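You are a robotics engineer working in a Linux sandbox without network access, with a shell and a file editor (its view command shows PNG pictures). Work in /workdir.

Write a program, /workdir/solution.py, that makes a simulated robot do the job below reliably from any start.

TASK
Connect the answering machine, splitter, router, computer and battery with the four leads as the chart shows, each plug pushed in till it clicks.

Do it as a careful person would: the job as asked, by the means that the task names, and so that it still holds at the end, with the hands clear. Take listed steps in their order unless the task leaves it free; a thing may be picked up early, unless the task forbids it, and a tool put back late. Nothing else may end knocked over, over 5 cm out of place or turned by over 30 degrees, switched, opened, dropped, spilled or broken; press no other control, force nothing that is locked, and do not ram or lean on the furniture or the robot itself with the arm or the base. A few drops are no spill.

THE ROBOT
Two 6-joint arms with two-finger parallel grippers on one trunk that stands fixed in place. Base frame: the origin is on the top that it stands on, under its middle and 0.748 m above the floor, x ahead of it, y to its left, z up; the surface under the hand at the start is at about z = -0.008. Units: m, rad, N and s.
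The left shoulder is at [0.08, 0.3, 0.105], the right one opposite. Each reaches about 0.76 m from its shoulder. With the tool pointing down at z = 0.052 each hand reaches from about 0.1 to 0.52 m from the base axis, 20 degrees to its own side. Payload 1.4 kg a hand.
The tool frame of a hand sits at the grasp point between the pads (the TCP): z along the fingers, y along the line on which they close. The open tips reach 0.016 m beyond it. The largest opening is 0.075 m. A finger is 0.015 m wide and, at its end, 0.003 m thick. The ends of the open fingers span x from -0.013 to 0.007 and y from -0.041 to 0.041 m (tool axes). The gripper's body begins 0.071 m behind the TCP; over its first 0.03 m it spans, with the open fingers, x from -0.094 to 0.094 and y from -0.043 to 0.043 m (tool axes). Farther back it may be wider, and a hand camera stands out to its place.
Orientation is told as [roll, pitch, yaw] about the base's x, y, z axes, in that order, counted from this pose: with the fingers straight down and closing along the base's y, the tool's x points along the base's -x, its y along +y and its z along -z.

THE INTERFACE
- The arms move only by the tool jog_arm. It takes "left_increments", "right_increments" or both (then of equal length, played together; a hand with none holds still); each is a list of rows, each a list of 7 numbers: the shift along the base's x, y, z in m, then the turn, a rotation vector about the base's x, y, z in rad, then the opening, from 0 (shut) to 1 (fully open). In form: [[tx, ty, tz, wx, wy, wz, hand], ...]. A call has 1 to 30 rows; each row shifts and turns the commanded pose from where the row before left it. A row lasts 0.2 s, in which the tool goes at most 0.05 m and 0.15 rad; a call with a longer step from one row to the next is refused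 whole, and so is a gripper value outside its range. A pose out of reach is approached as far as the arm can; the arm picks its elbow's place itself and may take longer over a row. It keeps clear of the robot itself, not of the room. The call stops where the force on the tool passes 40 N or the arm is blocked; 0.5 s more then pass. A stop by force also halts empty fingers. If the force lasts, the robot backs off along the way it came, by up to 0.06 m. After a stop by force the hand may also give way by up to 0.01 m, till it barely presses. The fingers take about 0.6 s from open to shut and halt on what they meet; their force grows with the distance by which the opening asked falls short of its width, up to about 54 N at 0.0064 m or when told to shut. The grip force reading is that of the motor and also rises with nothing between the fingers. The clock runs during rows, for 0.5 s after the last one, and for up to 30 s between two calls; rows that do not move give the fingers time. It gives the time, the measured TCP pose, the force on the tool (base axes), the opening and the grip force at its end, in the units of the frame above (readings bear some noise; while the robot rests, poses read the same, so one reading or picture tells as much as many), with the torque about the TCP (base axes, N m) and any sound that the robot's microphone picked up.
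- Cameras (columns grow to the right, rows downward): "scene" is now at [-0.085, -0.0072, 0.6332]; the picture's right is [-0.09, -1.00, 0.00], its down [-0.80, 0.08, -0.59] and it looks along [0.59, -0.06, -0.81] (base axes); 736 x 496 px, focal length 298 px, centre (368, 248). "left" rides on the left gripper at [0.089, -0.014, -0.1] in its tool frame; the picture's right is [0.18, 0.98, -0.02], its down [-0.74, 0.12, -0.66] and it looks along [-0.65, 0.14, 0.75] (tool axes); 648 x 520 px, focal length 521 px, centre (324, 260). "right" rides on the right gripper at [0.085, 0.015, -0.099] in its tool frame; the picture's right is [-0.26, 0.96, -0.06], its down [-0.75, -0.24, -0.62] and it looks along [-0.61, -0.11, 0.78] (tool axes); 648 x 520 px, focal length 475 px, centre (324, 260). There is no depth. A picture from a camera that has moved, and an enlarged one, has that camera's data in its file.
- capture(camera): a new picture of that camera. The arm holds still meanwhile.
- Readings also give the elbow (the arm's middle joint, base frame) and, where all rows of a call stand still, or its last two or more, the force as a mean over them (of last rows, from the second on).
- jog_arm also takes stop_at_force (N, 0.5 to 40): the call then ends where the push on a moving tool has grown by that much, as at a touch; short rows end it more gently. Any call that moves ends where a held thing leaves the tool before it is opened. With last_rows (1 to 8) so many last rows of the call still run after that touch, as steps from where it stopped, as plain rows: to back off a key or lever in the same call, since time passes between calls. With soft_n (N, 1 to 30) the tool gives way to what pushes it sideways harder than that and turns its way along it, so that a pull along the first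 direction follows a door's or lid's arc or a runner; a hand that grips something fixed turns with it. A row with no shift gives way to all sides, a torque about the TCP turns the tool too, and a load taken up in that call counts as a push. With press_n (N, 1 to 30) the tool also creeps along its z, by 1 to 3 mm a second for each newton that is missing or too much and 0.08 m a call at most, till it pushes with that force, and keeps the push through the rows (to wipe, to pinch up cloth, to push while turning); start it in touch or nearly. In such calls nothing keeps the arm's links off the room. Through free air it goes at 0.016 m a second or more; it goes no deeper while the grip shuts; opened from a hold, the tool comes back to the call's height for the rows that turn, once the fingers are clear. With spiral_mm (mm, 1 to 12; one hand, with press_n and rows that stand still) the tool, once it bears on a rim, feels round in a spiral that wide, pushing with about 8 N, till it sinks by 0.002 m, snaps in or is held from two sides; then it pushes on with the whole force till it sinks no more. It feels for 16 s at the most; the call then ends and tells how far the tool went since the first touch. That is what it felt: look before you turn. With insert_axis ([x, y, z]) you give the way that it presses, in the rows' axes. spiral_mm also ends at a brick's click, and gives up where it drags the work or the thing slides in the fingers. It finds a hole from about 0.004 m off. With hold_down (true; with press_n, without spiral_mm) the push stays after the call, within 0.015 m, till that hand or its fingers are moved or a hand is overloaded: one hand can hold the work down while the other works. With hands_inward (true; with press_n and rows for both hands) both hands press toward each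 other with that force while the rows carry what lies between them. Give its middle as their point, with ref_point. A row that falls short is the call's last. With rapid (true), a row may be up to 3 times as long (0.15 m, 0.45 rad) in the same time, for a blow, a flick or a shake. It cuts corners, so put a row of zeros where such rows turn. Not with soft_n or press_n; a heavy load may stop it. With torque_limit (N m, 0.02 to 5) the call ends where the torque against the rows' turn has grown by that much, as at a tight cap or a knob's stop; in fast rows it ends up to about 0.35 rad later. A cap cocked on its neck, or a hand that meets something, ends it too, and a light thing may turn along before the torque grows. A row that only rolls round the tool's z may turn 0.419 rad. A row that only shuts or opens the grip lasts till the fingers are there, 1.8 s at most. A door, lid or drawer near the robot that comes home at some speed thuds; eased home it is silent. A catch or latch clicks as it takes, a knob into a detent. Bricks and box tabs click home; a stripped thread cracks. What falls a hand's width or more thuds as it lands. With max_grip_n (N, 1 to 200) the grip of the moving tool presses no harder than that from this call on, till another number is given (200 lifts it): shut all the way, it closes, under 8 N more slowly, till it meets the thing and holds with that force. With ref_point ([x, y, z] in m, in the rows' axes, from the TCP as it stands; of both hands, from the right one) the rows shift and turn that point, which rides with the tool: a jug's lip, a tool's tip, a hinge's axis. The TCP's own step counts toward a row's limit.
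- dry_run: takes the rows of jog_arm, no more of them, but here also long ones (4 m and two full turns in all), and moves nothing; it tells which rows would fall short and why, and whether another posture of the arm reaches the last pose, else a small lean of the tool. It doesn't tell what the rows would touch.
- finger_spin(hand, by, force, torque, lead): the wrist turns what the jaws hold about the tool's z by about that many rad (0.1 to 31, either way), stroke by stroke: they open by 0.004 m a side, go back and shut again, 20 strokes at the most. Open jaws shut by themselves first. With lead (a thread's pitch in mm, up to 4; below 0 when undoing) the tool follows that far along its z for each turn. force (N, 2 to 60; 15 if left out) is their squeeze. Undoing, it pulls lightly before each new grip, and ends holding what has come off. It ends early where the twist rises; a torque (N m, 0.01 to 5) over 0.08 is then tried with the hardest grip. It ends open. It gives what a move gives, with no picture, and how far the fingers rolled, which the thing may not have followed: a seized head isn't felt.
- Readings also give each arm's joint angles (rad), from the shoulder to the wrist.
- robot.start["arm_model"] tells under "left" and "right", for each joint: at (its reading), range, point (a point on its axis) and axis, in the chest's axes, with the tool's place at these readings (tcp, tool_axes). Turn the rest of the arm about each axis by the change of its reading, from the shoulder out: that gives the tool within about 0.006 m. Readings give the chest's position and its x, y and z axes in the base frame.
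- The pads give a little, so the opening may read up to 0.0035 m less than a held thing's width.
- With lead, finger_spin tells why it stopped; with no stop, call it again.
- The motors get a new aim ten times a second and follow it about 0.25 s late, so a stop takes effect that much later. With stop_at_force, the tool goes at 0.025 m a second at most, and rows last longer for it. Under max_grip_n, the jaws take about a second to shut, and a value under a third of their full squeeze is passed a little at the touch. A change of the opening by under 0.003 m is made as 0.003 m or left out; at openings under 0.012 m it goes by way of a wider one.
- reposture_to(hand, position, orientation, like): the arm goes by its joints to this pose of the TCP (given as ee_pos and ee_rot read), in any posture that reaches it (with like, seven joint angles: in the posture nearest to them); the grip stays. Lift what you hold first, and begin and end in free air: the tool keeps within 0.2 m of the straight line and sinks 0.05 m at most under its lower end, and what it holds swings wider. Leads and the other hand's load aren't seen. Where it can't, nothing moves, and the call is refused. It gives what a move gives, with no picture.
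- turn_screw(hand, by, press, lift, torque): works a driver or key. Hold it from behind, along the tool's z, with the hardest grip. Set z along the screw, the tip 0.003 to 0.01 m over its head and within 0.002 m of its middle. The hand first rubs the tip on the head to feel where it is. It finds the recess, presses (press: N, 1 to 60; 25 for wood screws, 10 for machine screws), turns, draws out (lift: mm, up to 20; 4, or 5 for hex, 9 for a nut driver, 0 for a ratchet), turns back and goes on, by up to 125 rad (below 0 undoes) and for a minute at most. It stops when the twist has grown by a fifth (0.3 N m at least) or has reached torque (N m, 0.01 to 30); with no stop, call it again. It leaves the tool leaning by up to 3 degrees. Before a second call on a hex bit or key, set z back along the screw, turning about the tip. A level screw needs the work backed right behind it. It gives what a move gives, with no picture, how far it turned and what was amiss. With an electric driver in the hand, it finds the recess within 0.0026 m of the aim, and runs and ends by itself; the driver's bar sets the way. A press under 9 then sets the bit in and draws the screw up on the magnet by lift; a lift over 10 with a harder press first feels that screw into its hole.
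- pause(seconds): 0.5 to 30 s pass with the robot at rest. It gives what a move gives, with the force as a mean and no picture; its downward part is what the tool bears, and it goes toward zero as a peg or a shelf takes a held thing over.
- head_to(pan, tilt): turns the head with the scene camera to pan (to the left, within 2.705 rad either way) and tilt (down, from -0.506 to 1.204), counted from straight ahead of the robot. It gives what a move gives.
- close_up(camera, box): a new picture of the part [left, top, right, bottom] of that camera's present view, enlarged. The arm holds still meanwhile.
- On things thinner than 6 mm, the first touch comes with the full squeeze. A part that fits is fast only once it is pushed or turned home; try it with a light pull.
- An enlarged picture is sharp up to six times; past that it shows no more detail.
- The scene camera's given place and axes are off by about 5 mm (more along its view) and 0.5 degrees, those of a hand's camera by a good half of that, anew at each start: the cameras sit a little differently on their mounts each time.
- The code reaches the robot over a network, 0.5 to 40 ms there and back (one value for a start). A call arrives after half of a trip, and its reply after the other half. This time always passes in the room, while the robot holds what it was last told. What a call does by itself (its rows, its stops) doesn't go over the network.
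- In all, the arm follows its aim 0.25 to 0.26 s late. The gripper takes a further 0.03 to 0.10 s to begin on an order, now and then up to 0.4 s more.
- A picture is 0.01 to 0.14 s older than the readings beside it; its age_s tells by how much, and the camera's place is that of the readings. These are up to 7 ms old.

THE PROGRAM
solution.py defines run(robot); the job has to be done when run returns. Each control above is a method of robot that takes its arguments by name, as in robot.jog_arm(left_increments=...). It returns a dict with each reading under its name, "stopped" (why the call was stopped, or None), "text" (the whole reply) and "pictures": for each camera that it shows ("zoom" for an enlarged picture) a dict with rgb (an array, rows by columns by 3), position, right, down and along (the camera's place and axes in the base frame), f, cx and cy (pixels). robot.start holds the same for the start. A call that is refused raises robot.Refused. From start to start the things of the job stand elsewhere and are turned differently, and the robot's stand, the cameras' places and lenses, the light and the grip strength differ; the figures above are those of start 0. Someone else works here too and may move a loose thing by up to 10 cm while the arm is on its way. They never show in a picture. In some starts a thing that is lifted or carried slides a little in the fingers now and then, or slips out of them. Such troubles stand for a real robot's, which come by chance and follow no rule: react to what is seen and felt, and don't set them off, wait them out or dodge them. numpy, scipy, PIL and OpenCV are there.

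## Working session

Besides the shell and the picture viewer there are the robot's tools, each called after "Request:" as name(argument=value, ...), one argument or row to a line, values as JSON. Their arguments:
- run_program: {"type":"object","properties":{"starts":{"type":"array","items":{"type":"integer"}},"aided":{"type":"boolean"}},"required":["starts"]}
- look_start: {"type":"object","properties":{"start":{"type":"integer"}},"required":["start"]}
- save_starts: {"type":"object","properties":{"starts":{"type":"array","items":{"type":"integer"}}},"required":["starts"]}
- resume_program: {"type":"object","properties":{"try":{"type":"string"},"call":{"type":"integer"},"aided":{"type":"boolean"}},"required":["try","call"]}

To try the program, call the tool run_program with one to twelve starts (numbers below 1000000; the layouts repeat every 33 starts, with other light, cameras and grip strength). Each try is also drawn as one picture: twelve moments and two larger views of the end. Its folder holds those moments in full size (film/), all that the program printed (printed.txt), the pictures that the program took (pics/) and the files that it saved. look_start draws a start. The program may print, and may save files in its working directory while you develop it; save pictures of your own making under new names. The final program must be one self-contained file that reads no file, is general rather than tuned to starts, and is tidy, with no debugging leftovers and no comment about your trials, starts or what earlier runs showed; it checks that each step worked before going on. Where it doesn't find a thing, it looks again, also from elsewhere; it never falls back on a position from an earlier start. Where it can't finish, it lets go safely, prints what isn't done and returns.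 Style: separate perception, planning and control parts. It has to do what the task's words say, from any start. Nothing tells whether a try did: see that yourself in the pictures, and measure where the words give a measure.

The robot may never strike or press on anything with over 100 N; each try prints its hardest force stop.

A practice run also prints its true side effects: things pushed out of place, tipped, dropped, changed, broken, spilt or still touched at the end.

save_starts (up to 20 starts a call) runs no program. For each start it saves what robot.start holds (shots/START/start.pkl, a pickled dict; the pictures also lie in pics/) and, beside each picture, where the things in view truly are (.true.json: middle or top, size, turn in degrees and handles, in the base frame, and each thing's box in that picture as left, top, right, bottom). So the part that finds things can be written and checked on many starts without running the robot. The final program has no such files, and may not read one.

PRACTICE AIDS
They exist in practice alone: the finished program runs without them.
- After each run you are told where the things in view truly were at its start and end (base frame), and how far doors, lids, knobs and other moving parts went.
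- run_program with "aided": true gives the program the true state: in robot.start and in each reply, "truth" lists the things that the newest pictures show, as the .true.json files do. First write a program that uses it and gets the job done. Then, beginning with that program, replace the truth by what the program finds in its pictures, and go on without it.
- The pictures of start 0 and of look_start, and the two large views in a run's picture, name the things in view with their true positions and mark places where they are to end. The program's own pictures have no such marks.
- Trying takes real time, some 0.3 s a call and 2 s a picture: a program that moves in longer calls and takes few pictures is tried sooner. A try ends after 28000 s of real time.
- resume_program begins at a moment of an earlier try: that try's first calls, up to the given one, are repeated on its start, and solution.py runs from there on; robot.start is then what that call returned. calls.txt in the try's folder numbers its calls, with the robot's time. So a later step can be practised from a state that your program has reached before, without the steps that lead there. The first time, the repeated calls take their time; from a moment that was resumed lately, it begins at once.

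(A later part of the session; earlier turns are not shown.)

View /workdir/tmp/m0.png

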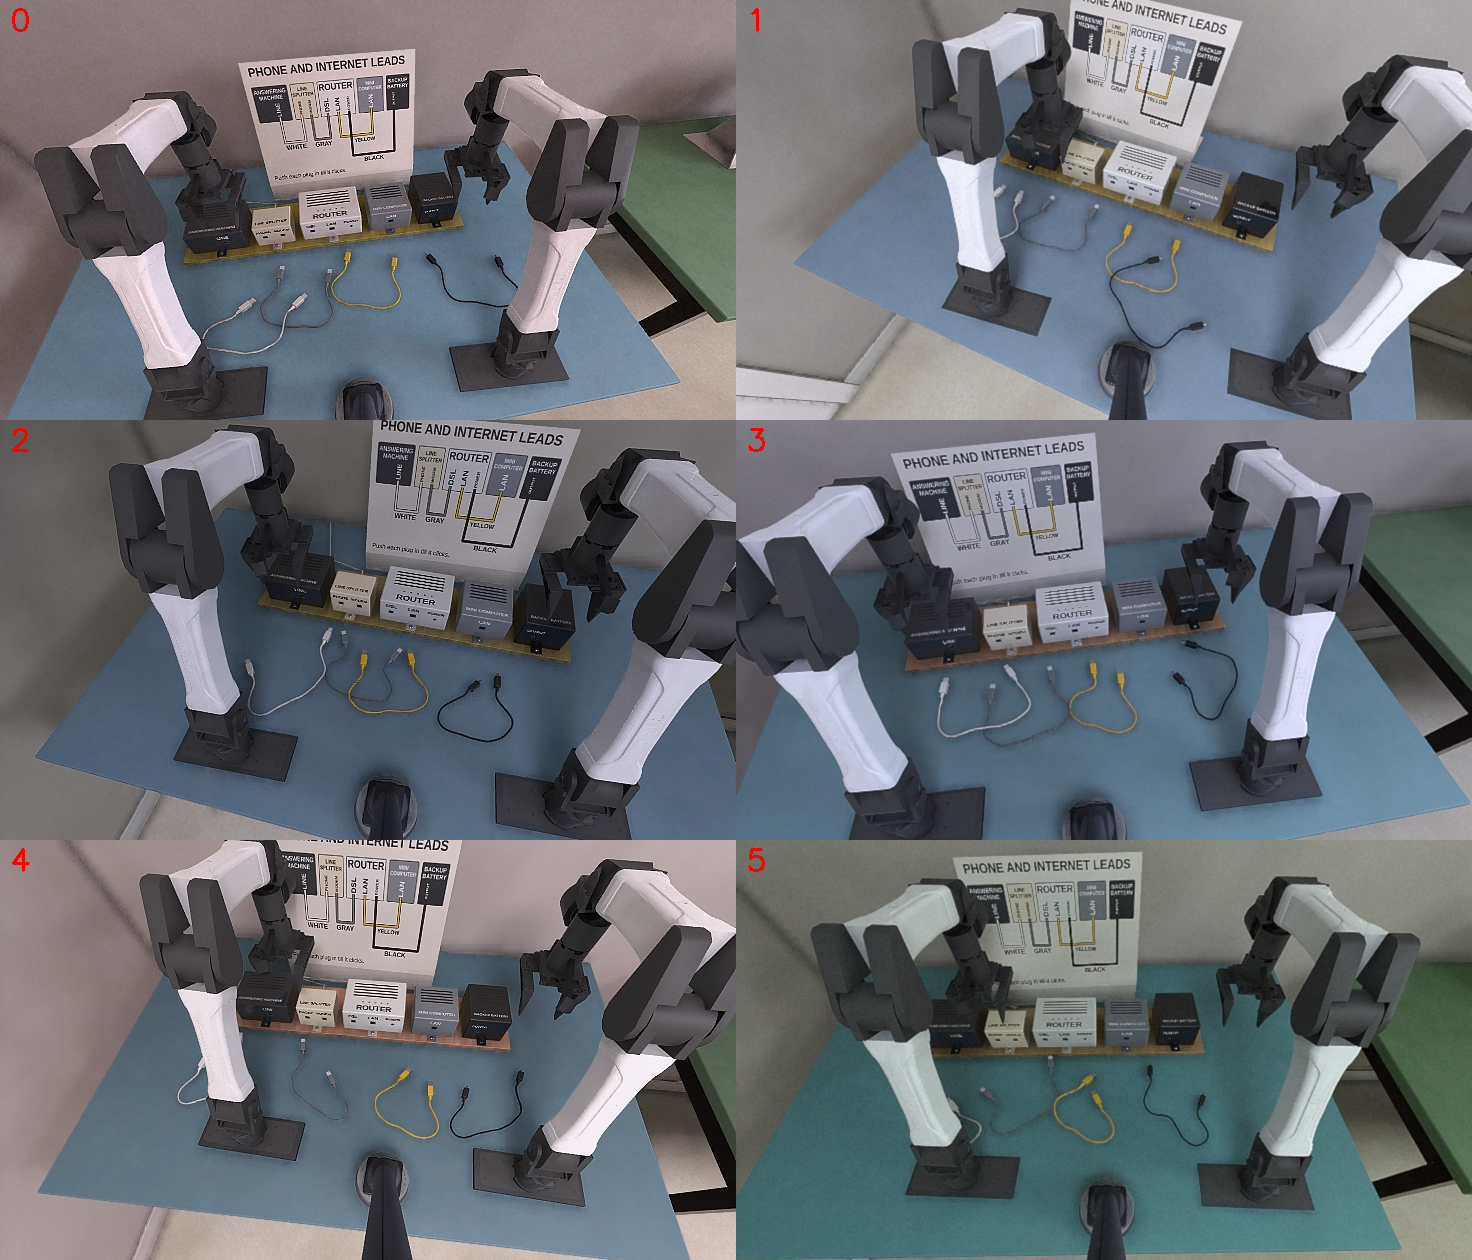

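View /workdir/tmp/m1.png

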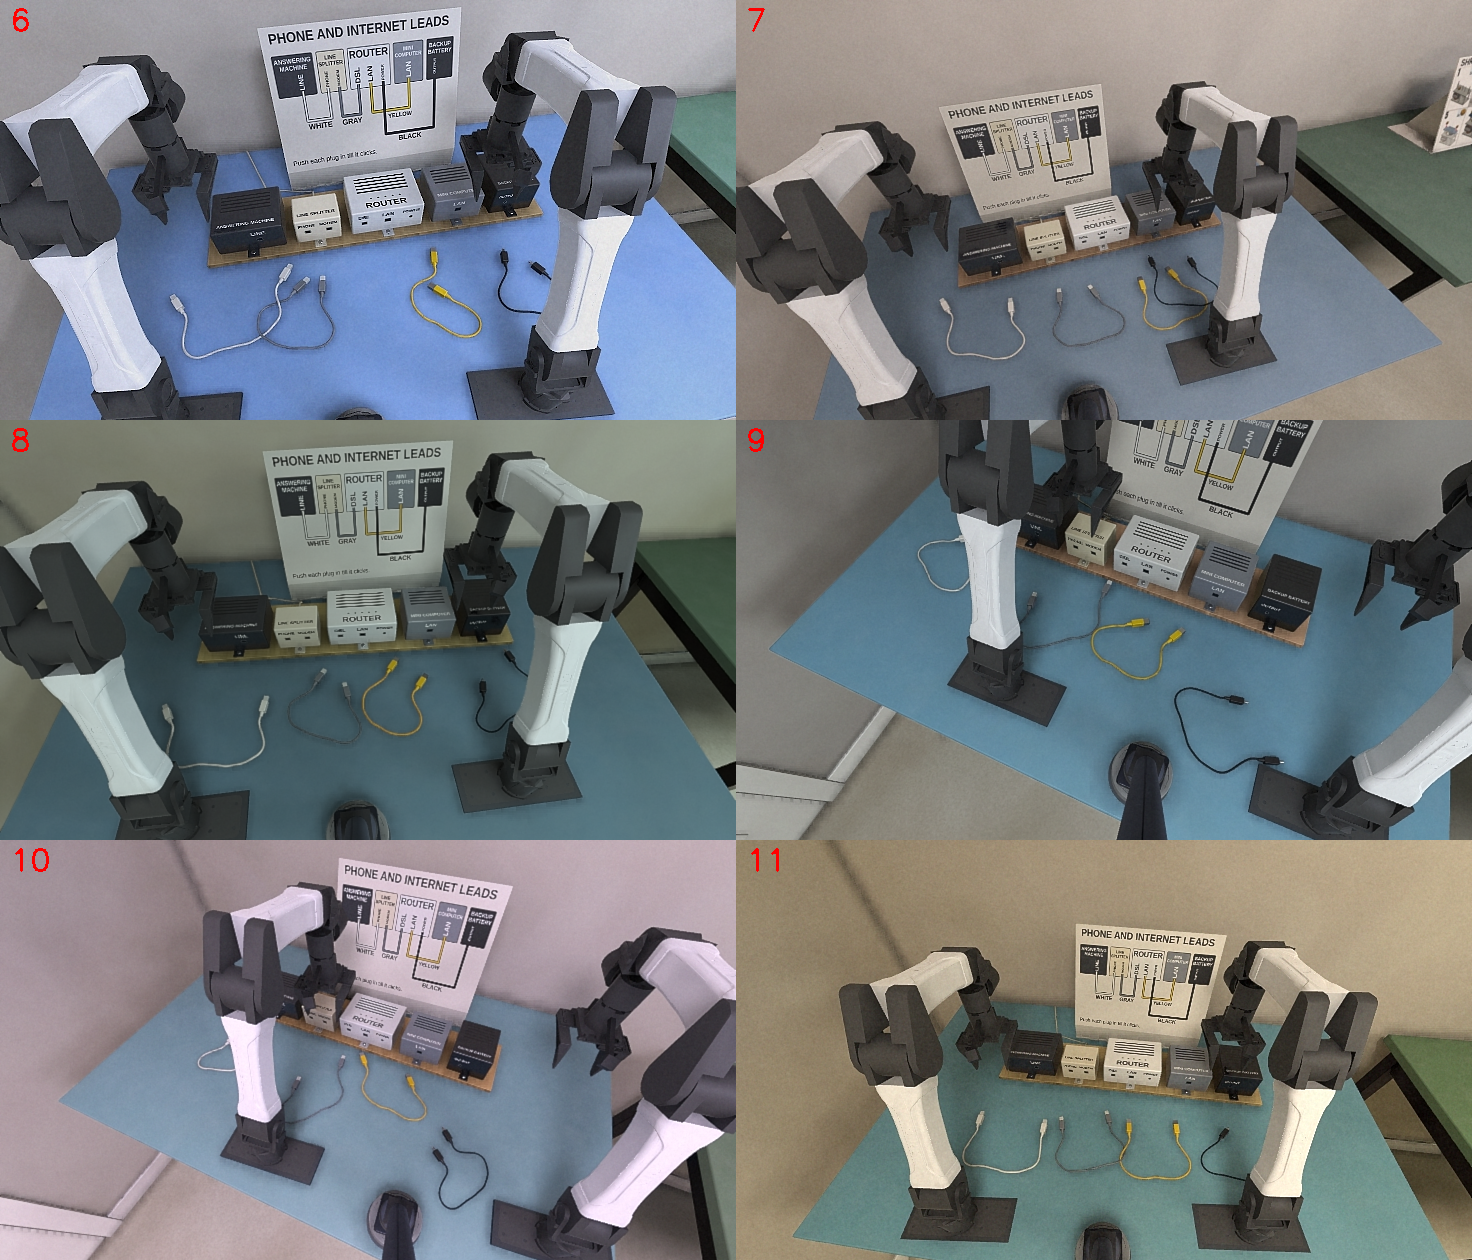

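View /workdir/tmp/m2.png

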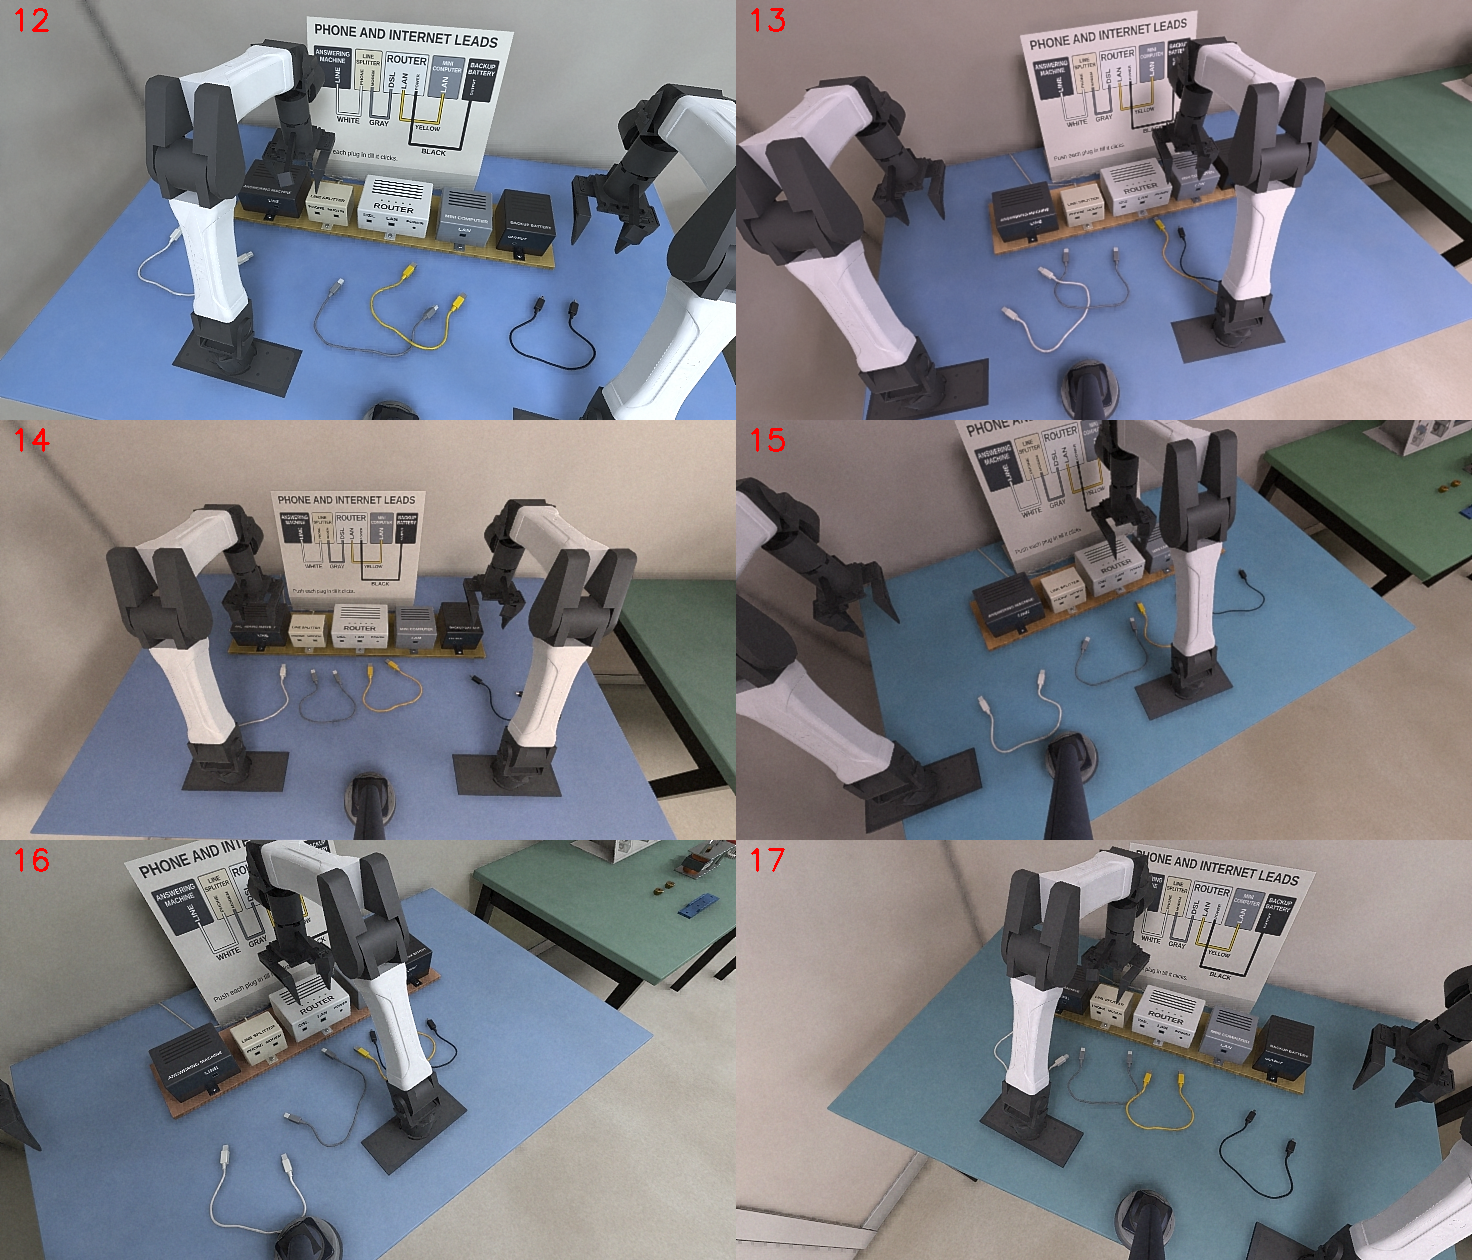

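View /workdir/tmp/m3.png

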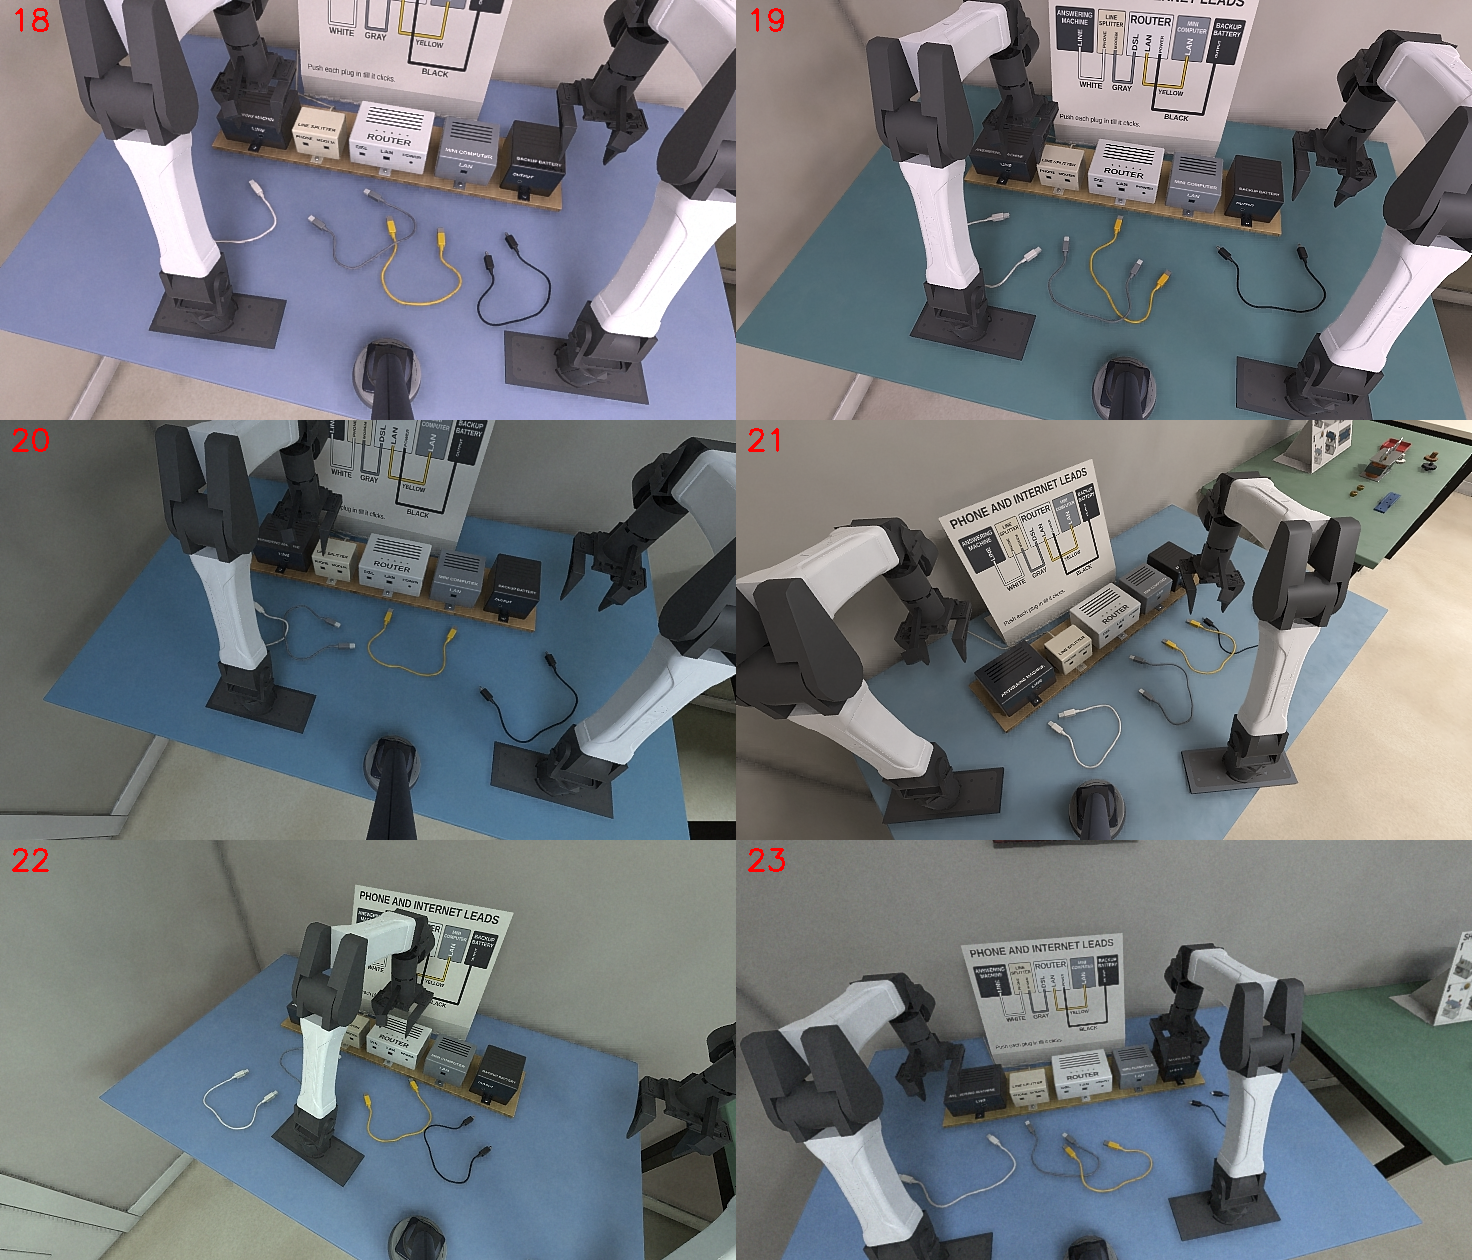

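View /workdir/tmp/m4.png

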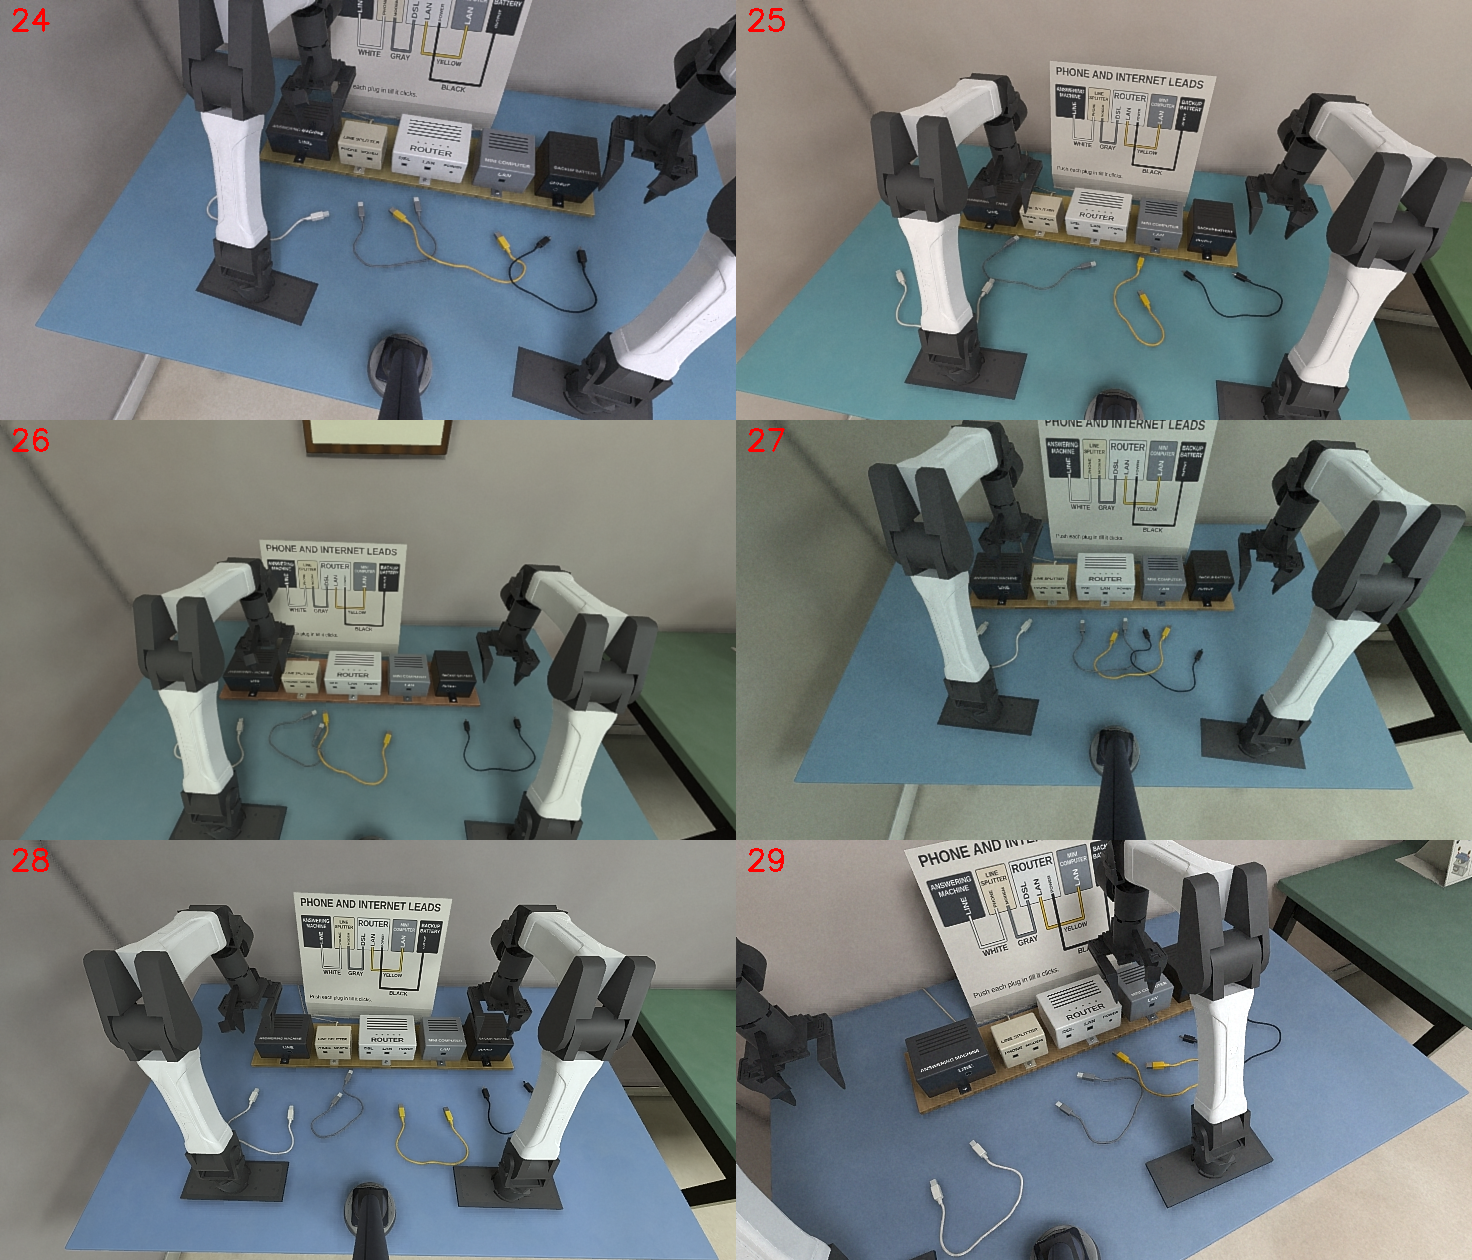

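```bash
cd /workdir; cat > solution.py <<'E'
import numpy as np, os, pickle, time
from scipy.spatial.transform import Rotation as Rot
R0=np.diag([-1.,1,-1])
LOG=[]
def pose(r,h):
    return np.array(r[h+'_ee_pos']), Rot.from_euler('xyz',r[h+'_ee_rot']).as_matrix()
def go(robot,r,h,p,rpy,op=1.0,n=None,**kw):
    p0,Rm=pose(r,h)
    d=np.array(p)-p0; w=Rot.from_matrix(Rot.from_euler('xyz',rpy).as_matrix()@Rm.T).as_rotvec()
    n=n or int(max(np.linalg.norm(d)/0.03,np.linalg.norm(w)/0.1))+1
    r=robot.jog_arm(**{h+'_increments':[[*(d/n),*(w/n),op]]*n},**kw)
    print('go',h,p,rpy,'->',r[h+'_ee_pos'],r[h+'_ee_rot'],r[h+'_force'],r['stopped'],list(r.get('pictures',{})), r['time_s'])
    LOG.append(r)
    return r
def run(robot):
    print(os.getcwd(), os.listdir('.'), dir(robot))
    r=robot.start
    print(r['truth'])
    r=go(robot,r,'left',[0.33,0.2,0.12],[0,0,0])
    print(r['text'])
    print(r.keys())
    r=robot.jog_arm(left_increments=[[0,0,0,0,0,0,1]]*2); print(r['left_ee_pos'],r['left_ee_rot'])
    r=robot.jog_arm(left_increments=[[0,0,0,0,0,0,1]]*2); print(r['left_ee_pos'],r['left_ee_rot'])
    r=go(robot,r,'left',[0.31,0.178,0.05],[0,0,0])
    c=robot.capture(camera='left'); LOG.append(c); print(c['text']); print(c.keys())
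    r=go(robot,r,'right',[0.32,-0.15,0.06],[0,0,0])
    c=robot.capture(camera='right'); LOG.append(c)
    r=go(robot,r,'left',[0.33,0.04,0.06],[0,-0.3,0])
    c=robot.capture(camera='left'); LOG.append(c)
    r=go(robot,r,'left',[0.25,0.5,0.2],[0,0,0.5])
    r=go(robot,r,'right',[0.25,-0.5,0.2],[0,0,-0.5])
    c=robot.capture(camera='scene'); LOG.append(c)
    c=robot.close_up(camera='scene',box=[240,180,362,262]); LOG.append(c); print(c['text']); print({k:v for k,v in c['pictures']['zoom'].items() if k!='rgb'}, c['pictures']['zoom']['rgb'].shape)
    c=robot.close_up(camera='scene',box=[230,40,430,200]); LOG.append(c);print({k:v for k,v in c['pictures']['zoom'].items() if k!='rgb'}, c['pictures']['zoom']['rgb'].shape)
    c=robot.close_up(camera='scene',box=[320,230,442,312]); LOG.append(c)
    c=robot.close_up(camera='scene',box=[170,160,480,280]); LOG.append(c);print({k:v for k,v in c['pictures']['zoom'].items() if k!='rgb'}, c['pictures']['zoom']['rgb'].shape)
    print(robot.dry_run(left_increments=[[0.3,-0.6,-0.1,0,0,0,1]]))
    pickle.dump(LOG,open('log.pkl','wb'))
E
```

```text
(no output)
```

Request:
run_program(
  starts=[0],
  aided=true,
)

```text
start 0: the program ran to its end; ended at 14 s after 17 calls; force stops 0; side effects: none; picture: runs/004_start0/film.png
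truly, at the start (base frame, m): white phone lead middle [0.171, 0.247, -0.004]; white phone plug middle [0.241, 0.251, -0.002], turned -139.0 degrees; white phone plug middle [0.239, 0.131, -0.001], turned -134.0 degrees; grey phone lead middle [0.218, 0.136, -0.005]; grey phone plug middle [0.319, 0.178, -0.002], turned -101.0 degrees; grey phone plug middle [0.297, 0.06, -0.002], turned -101.0 degrees; yellow network lead middle [0.251, -0.025, -0.005]; yellow network plug middle [0.355, 0.01, -0.002], turned -104.0 degrees; yellow network plug middle [0.325, -0.106, -0.002], turned -104.0 degrees; black power lead middle [0.224, -0.301, -0.005]; black power plug middle [0.325, -0.202, -0.002], turned -61.0 degrees; black power plug middle [0.299, -0.37, -0.002], turned -87.0 degrees; wiring chart middle [0.669, 0.009, 0.16], turned -86.0 degrees
truly, at the end (base frame, m): white phone lead middle [0.171, 0.247, -0.004]; white phone plug middle [0.241, 0.251, -0.002], turned -139.0 degrees; white phone plug middle [0.239, 0.131, -0.001], turned -134.0 degrees; grey phone lead middle [0.218, 0.136, -0.005]; grey phone plug middle [0.319, 0.178, -0.002], turned -101.0 degrees; grey phone plug middle [0.297, 0.06, -0.002], turned -101.0 degrees; yellow network lead middle [0.251, -0.025, -0.005]; yellow network plug middle [0.355, 0.01, -0.002], turned -104.0 degrees; yellow network plug middle [0.325, -0.106, -0.002], turned -104.0 degrees; black power lead middle [0.224, -0.301, -0.005]; black power plug middle [0.325, -0.202, -0.002], turned -61.0 degrees; black power plug middle [0.299, -0.37, -0.002], turned -87.0 degrees
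.5899]), 'along': array([ 0.5872, -0.0559, -0.8075]), 'f': 708.4, 'cx': 470.1, 'cy': 314.5, 'age_s': 0.036} (496, 736, 3)
{'stopped': None, 'text': 'left hand would fall short: row 1 (row 1: joint 4 at its end (1 is at the shoulder); short by 0.292 m and 0.0 rad; no clear posture reaches the last pose from here)', 'left hand would fall short': 'row 1 (row 1: joint 4 at its end (1 is at the shoulder); short by 0.292 m and 0.0 rad; no clear posture reaches the last pose from here)', 'truth': [{'name': 'white phone lead', 'centre': [0.171, 0.247, -0.004], 'corners': [[0.161, 0.33, -0.006], [0.151, 0.175, -0.003], [0.224, 0.146, 0.0], [0.197, 0.326, -0.006]], 'top_z': 0.0}, {'name': 'white phone plug', 'centre': [0.241, 0.251, -0.002], 'size': [0.013, 0.012, 0.048], 'yaw': -139.0, 'tilt': 90, 'foot_top_z': [-0.008, 0.004]}, {'name': 'white phone plug', 'centre': [0.239, 0.131, -0.001], 'size': [0.013, 0.012, 0.048], 'yaw': -134.0, 'tilt': 88, 'foot_top_z': [-0.008, 0.006]}, {'name': 'grey phone lead', 'centre': [0.218, 0.136, -0.005], 'corners': [[0.207, 0.206, -0.006], [0.182, 0.069, -0.006], [0.275, 0.064, -0.002], [0.297, 0.182, -0.002]], 'top_z': -0.002}, {'name': 'grey phone plug', 'centre': [0.319, 0.178, -0.002], 'size': [0.013, 0.012, 0.048], 'yaw': -101.0, 'tilt': 90, 'foot_top_z': [-0.008, 0.004]}, {'name': 'grey phone plug', 'centre': [0.297, 0.06, -0.002], 'size': [0.013, 0.012, 0.048], 'yaw': -101.0, 'tilt': 90, 'foot_top_z': [-0.008, 0.004]}, {'name': 'yellow network lead', 'centre': [0.251, -0.025, -0.005], 'corners': [[0.245, 0.046, -0.006], [0.212, -0.09, -0.006], [0.304, -0.101, -0.002], [0.333, 0.016, -0.002]], 'top_z': -0.002}, {'name': 'yellow network plug', 'centre': [0.355, 0.01, -0.002], 'size': [0.013, 0.012, 0.049], 'yaw': -104.0, 'tilt': 90, 'foot_top_z':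 [-0.008, 0.004]}, {'name': 'yellow network plug', 'centre': [0.325, -0.106, -0.002], 'size': [0.013, 0.012, 0.049], 'yaw': -104.0, 'tilt': 90, 'foot_top_z': [-0.008, 0.004]}, {'name': 'black power lead', 'centre': [0.224, -0.301, -0.005], 'corners': [[0.22, -0.224, -0.006], [0.196, -0.381, -0.006], [0.278, -0.371, -0.002], [0.307, -0.212, -0.002]], 'top_z': -0.002}, {'name': 'black power plug', 'centre': [0.325, -0.202, -0.002], 'size': [0.013, 0.012, 0.046], 'yaw': -61.0, 'tilt': 90, 'foot_top_z': [-0.008, 0.004]}, {'name': 'black power plug', 'centre': [0.299, -0.37, -0.002], 'size': [0.013, 0.012, 0.046], 'yaw': -87.0, 'tilt': 90, 'foot_top_z': [-0.008, 0.004]}], 'pictures': {}}
```

```bash
cd /workdir/runs/004_start0; ls -R . | head -70; cut -c1-700 printed.txt | grep -v "^\[{'name\|^{'stopped"; cat calls.txt
```

```text
.:
calls.txt
film
film.png
log.pkl
pics
printed.txt
solution.py

./film:
00_0s.png
01_0s.png
02_6s.png
03_6s.png
04_6s.png
05_11s.png
06_11s.png
07_14s.png
08_14s.png
09_14s.png
10_14s.png
11_14s.png

./pics:
000_left.json
000_left.png
000_right.json
000_right.png
000_scene.json
000_scene.png
005_left.json
005_left.png
008_right.json
008_right.png
010_left.json
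010_left.png
014_scene.json
014_scene.png
015_zoom.json
015_zoom.png
016_zoom.json
016_zoom.png
017_zoom.json
017_zoom.png
018_zoom.json
018_zoom.png
/workdir/runs/004_start0 ['.link', 'solution.py', 'printed.txt', 'pics'] ['Refused', '__class__', '__copy__', '__deepcopy__', '__delattr__', '__dict__', '__dir__', '__doc__', '__eq__', '__firstlineno__', '__format__', '__ge__', '__getattr__', '__getattribute__', '__getstate__', '__gt__', '__hash__', '__init__', '__init_subclass__', '__le__', '__lt__', '__module__', '__ne__', '__new__', '__reduce__', '__reduce_ex__', '__repr__', '__setattr__', '__sizeof__', '__static_attributes__', '__str__', '__subclasshook__', '__weakref__', '_answer', '_n', 'start']
go left [0.33, 0.2, 0.12] [0, 0, 0] -> [0.3294, 0.1987, 0.1186] [0.002, 0.007, 0.0] [4.2, -0.7, 2.0] None [] 1.4
time_s: 1.4
left_ee_pos: [0.3294, 0.1987, 0.1186]
left_ee_rot: [0.002, 0.007, 0.0]
left_force: [4.2, -0.7, 2.0]
left_wrist_torque: [-0.03, 0.03, -0.01]
left_opening: 0.0749
left_finger_force: 0.1
left_joint angles: [0.312, 0.225, 0.0, 1.602, 1.323, 1.571, 0.312]
left_elbow: [0.135, 0.2761, 0.3621]
right_ee_pos: [0.3993, -0.2966, 0.1268]
right_ee_rot: [0.005, 0.021, 0.002]
right_force: [1.0, 0.9, 0.5]
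right_wrist_torque: [-0.01, 0.01, -0.02]
right_opening: 0.0749
right_finger_force: 0.0
right_joint angles: [0.007, 0.461, 0.0, 1.253, 1.449, 1.566, 0.005]
right_elbow: [0.197, -0.299, 0.3417]
left joints allow a turn about the tool's z of: [2.443, -1.745]
chest position: [-0.0002, 0.0001, 0.1051]
chest axes: [[1.0, 0.0, 0.0], [0.0, 1.0, 0.0], [0.0, 0.0, 1.0]]
head pan, tilt: [-0.094, 0.941]
dict_keys(['stopped', 'text', 'time_s', 'left_ee_pos', 'left_ee_rot', 'left_force', 'left_wrist_torque', 'left_opening', 'left_finger_force', 'left_joint angles', 'left_elbow', 'right_ee_pos', 'right_ee_rot', 'right_force', 'right_wrist_torque', 'right_opening', 'right_finger_force', 'right_joint angles', 'right_elbow', "left joints allow a turn about the tool's z of", 'chest position', 'chest axes', 'head pan, tilt', 'truth', 'pictures'])
[0.329, 0.1989, 0.1184] [0.002, 0.011, 0.0]
[0.329, 0.1989, 0.1184] [0.002, 0.011, 0.0]
go left [0.31, 0.178, 0.05] [0, 0, 0] -> [0.311, 0.1796, 0.0518] [-0.005, -0.009, 0.0] [1.9, -1.0, 0.7] None [] 4.3
taken
dict_keys(['stopped', 'text', 'taken', 'truth', 'pictures'])
go right [0.32, -0.15, 0.06] [0, 0, 0] -> [0.3182, -0.1512, 0.0603] [0.005, 0.002, 0.002] [4.1, 1.2, 1.2] None [] 6.1
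go left [0.33, 0.04, 0.06] [0, -0.3, 0] -> [0.3308, 0.0397, 0.0606] [0.003, -0.299, 0.0] [2.8, -2.9, 1.2] None [] 7.7
go left [0.25, 0.5, 0.2] [0, 0, 0.5] -> [0.256, 0.4575, 0.184] [-0.004, -0.035, 0.455] [-0.5, -1.7, -0.4] None [] 11.4
go right [0.25, -0.5, 0.2] [0, 0, -0.5] -> [0.2611, -0.4539, 0.1796] [-0.007, -0.012, -0.436] [-2.3, 1.3, -1.8] None [] 14.4
6.03 times; it has an f, cx and cy of its own
{'position': array([-0.085 , -0.0072,  0.6332]), 'right': array([-0.0947, -0.9955,  0.    ]), 'down': array([-0.8039,  0.0765, -0.5899]), 'along': array([ 0.5872, -0.0559, -0.8075]), 'f': 1800.1, 'cx': 772.2, 'cy': 410.9, 'age_s': 0.043} (496, 736, 3)
{'position': array([-0.085 , -0.0072,  0.6332]), 'right': array([-0.0947, -0.9955,  0.    ]), 'down': array([-0.8039,  0.0765, -0.5899]), 'along': array([ 0.5872, -0.0559, -0.8075]), 'f': 925.0, 'cx': 485.8, 'cy': 644.8, 'age_s': 0.03} (496, 736, 3)
{'position': array([-0.085 , -0.0072,  0.6332]), 'right': array([-0.0947, -0.9955,  0.    ]), 'down': array([-0.8039,  0.0765, -0.5899]), 'along': array([ 0.5872, -0.0559, -0.8075]), 'f': 708.4, 'cx': 470.1, 'cy': 314.5, 'age_s': 0.036} (496, 736, 3)
1 1.4 s jog_arm
2 2.3 s jog_arm
3 3.2 s jog_arm
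4 4.3 s jog_arm
5 4.3 s capture
6 6.1 s jog_arm
7 6.1 s capture
8 7.7 s jog_arm
9 7.7 s capture
10 11.4 s jog_arm
11 14.4 s jog_arm
12 14.4 s capture
13 14.4 s close_up
14 14.4 s close_up
15 14.4 s close_up
16 14.5 s close_up
17 14.5 s dry_run
```

```bash
cd /workdir; cat > tile.py <<'E'
import sys,cv2,numpy as np
def tile(ims,cols,out,scale=1.0):
    h=max(i.shape[0] for i in ims); w=max(i.shape[1] for i in ims)
    ims=[cv2.copyMakeBorder(i,0,h-i.shape[0],0,w-i.shape[1],0) for i in ims]
    while len(ims)%cols: ims.append(ims[0]*0)
    m=np.vstack([np.hstack(ims[i:i+cols]) for i in range(0,len(ims),cols)])
    if scale!=1: m=cv2.resize(m,None,fx=scale,fy=scale,interpolation=cv2.INTER_AREA)
    cv2.imwrite(out,m)
if __name__=='__main__':
    ims=[cv2.imread(f) for f in sys.argv[3:]]
    ims=[i[::-1,::-1] if i.shape[1]==648 else i for i in ims]
    tile(ims,int(sys.argv[1]),'/workdir/tmp/t.png',float(sys.argv[2]))
E
cd runs/004_start0/pics; python3 /workdir/tile.py 2 1 015_zoom.png 016_zoom.png 017_zoom.png 018_zoom.png; cp /workdir/tmp/t.png /workdir/tmp/t2.png;  python3 /workdir/tile.py 2 1 005_left.png 008_right.png 010_left.png 014_scene.png
```

```text
(no output)
```

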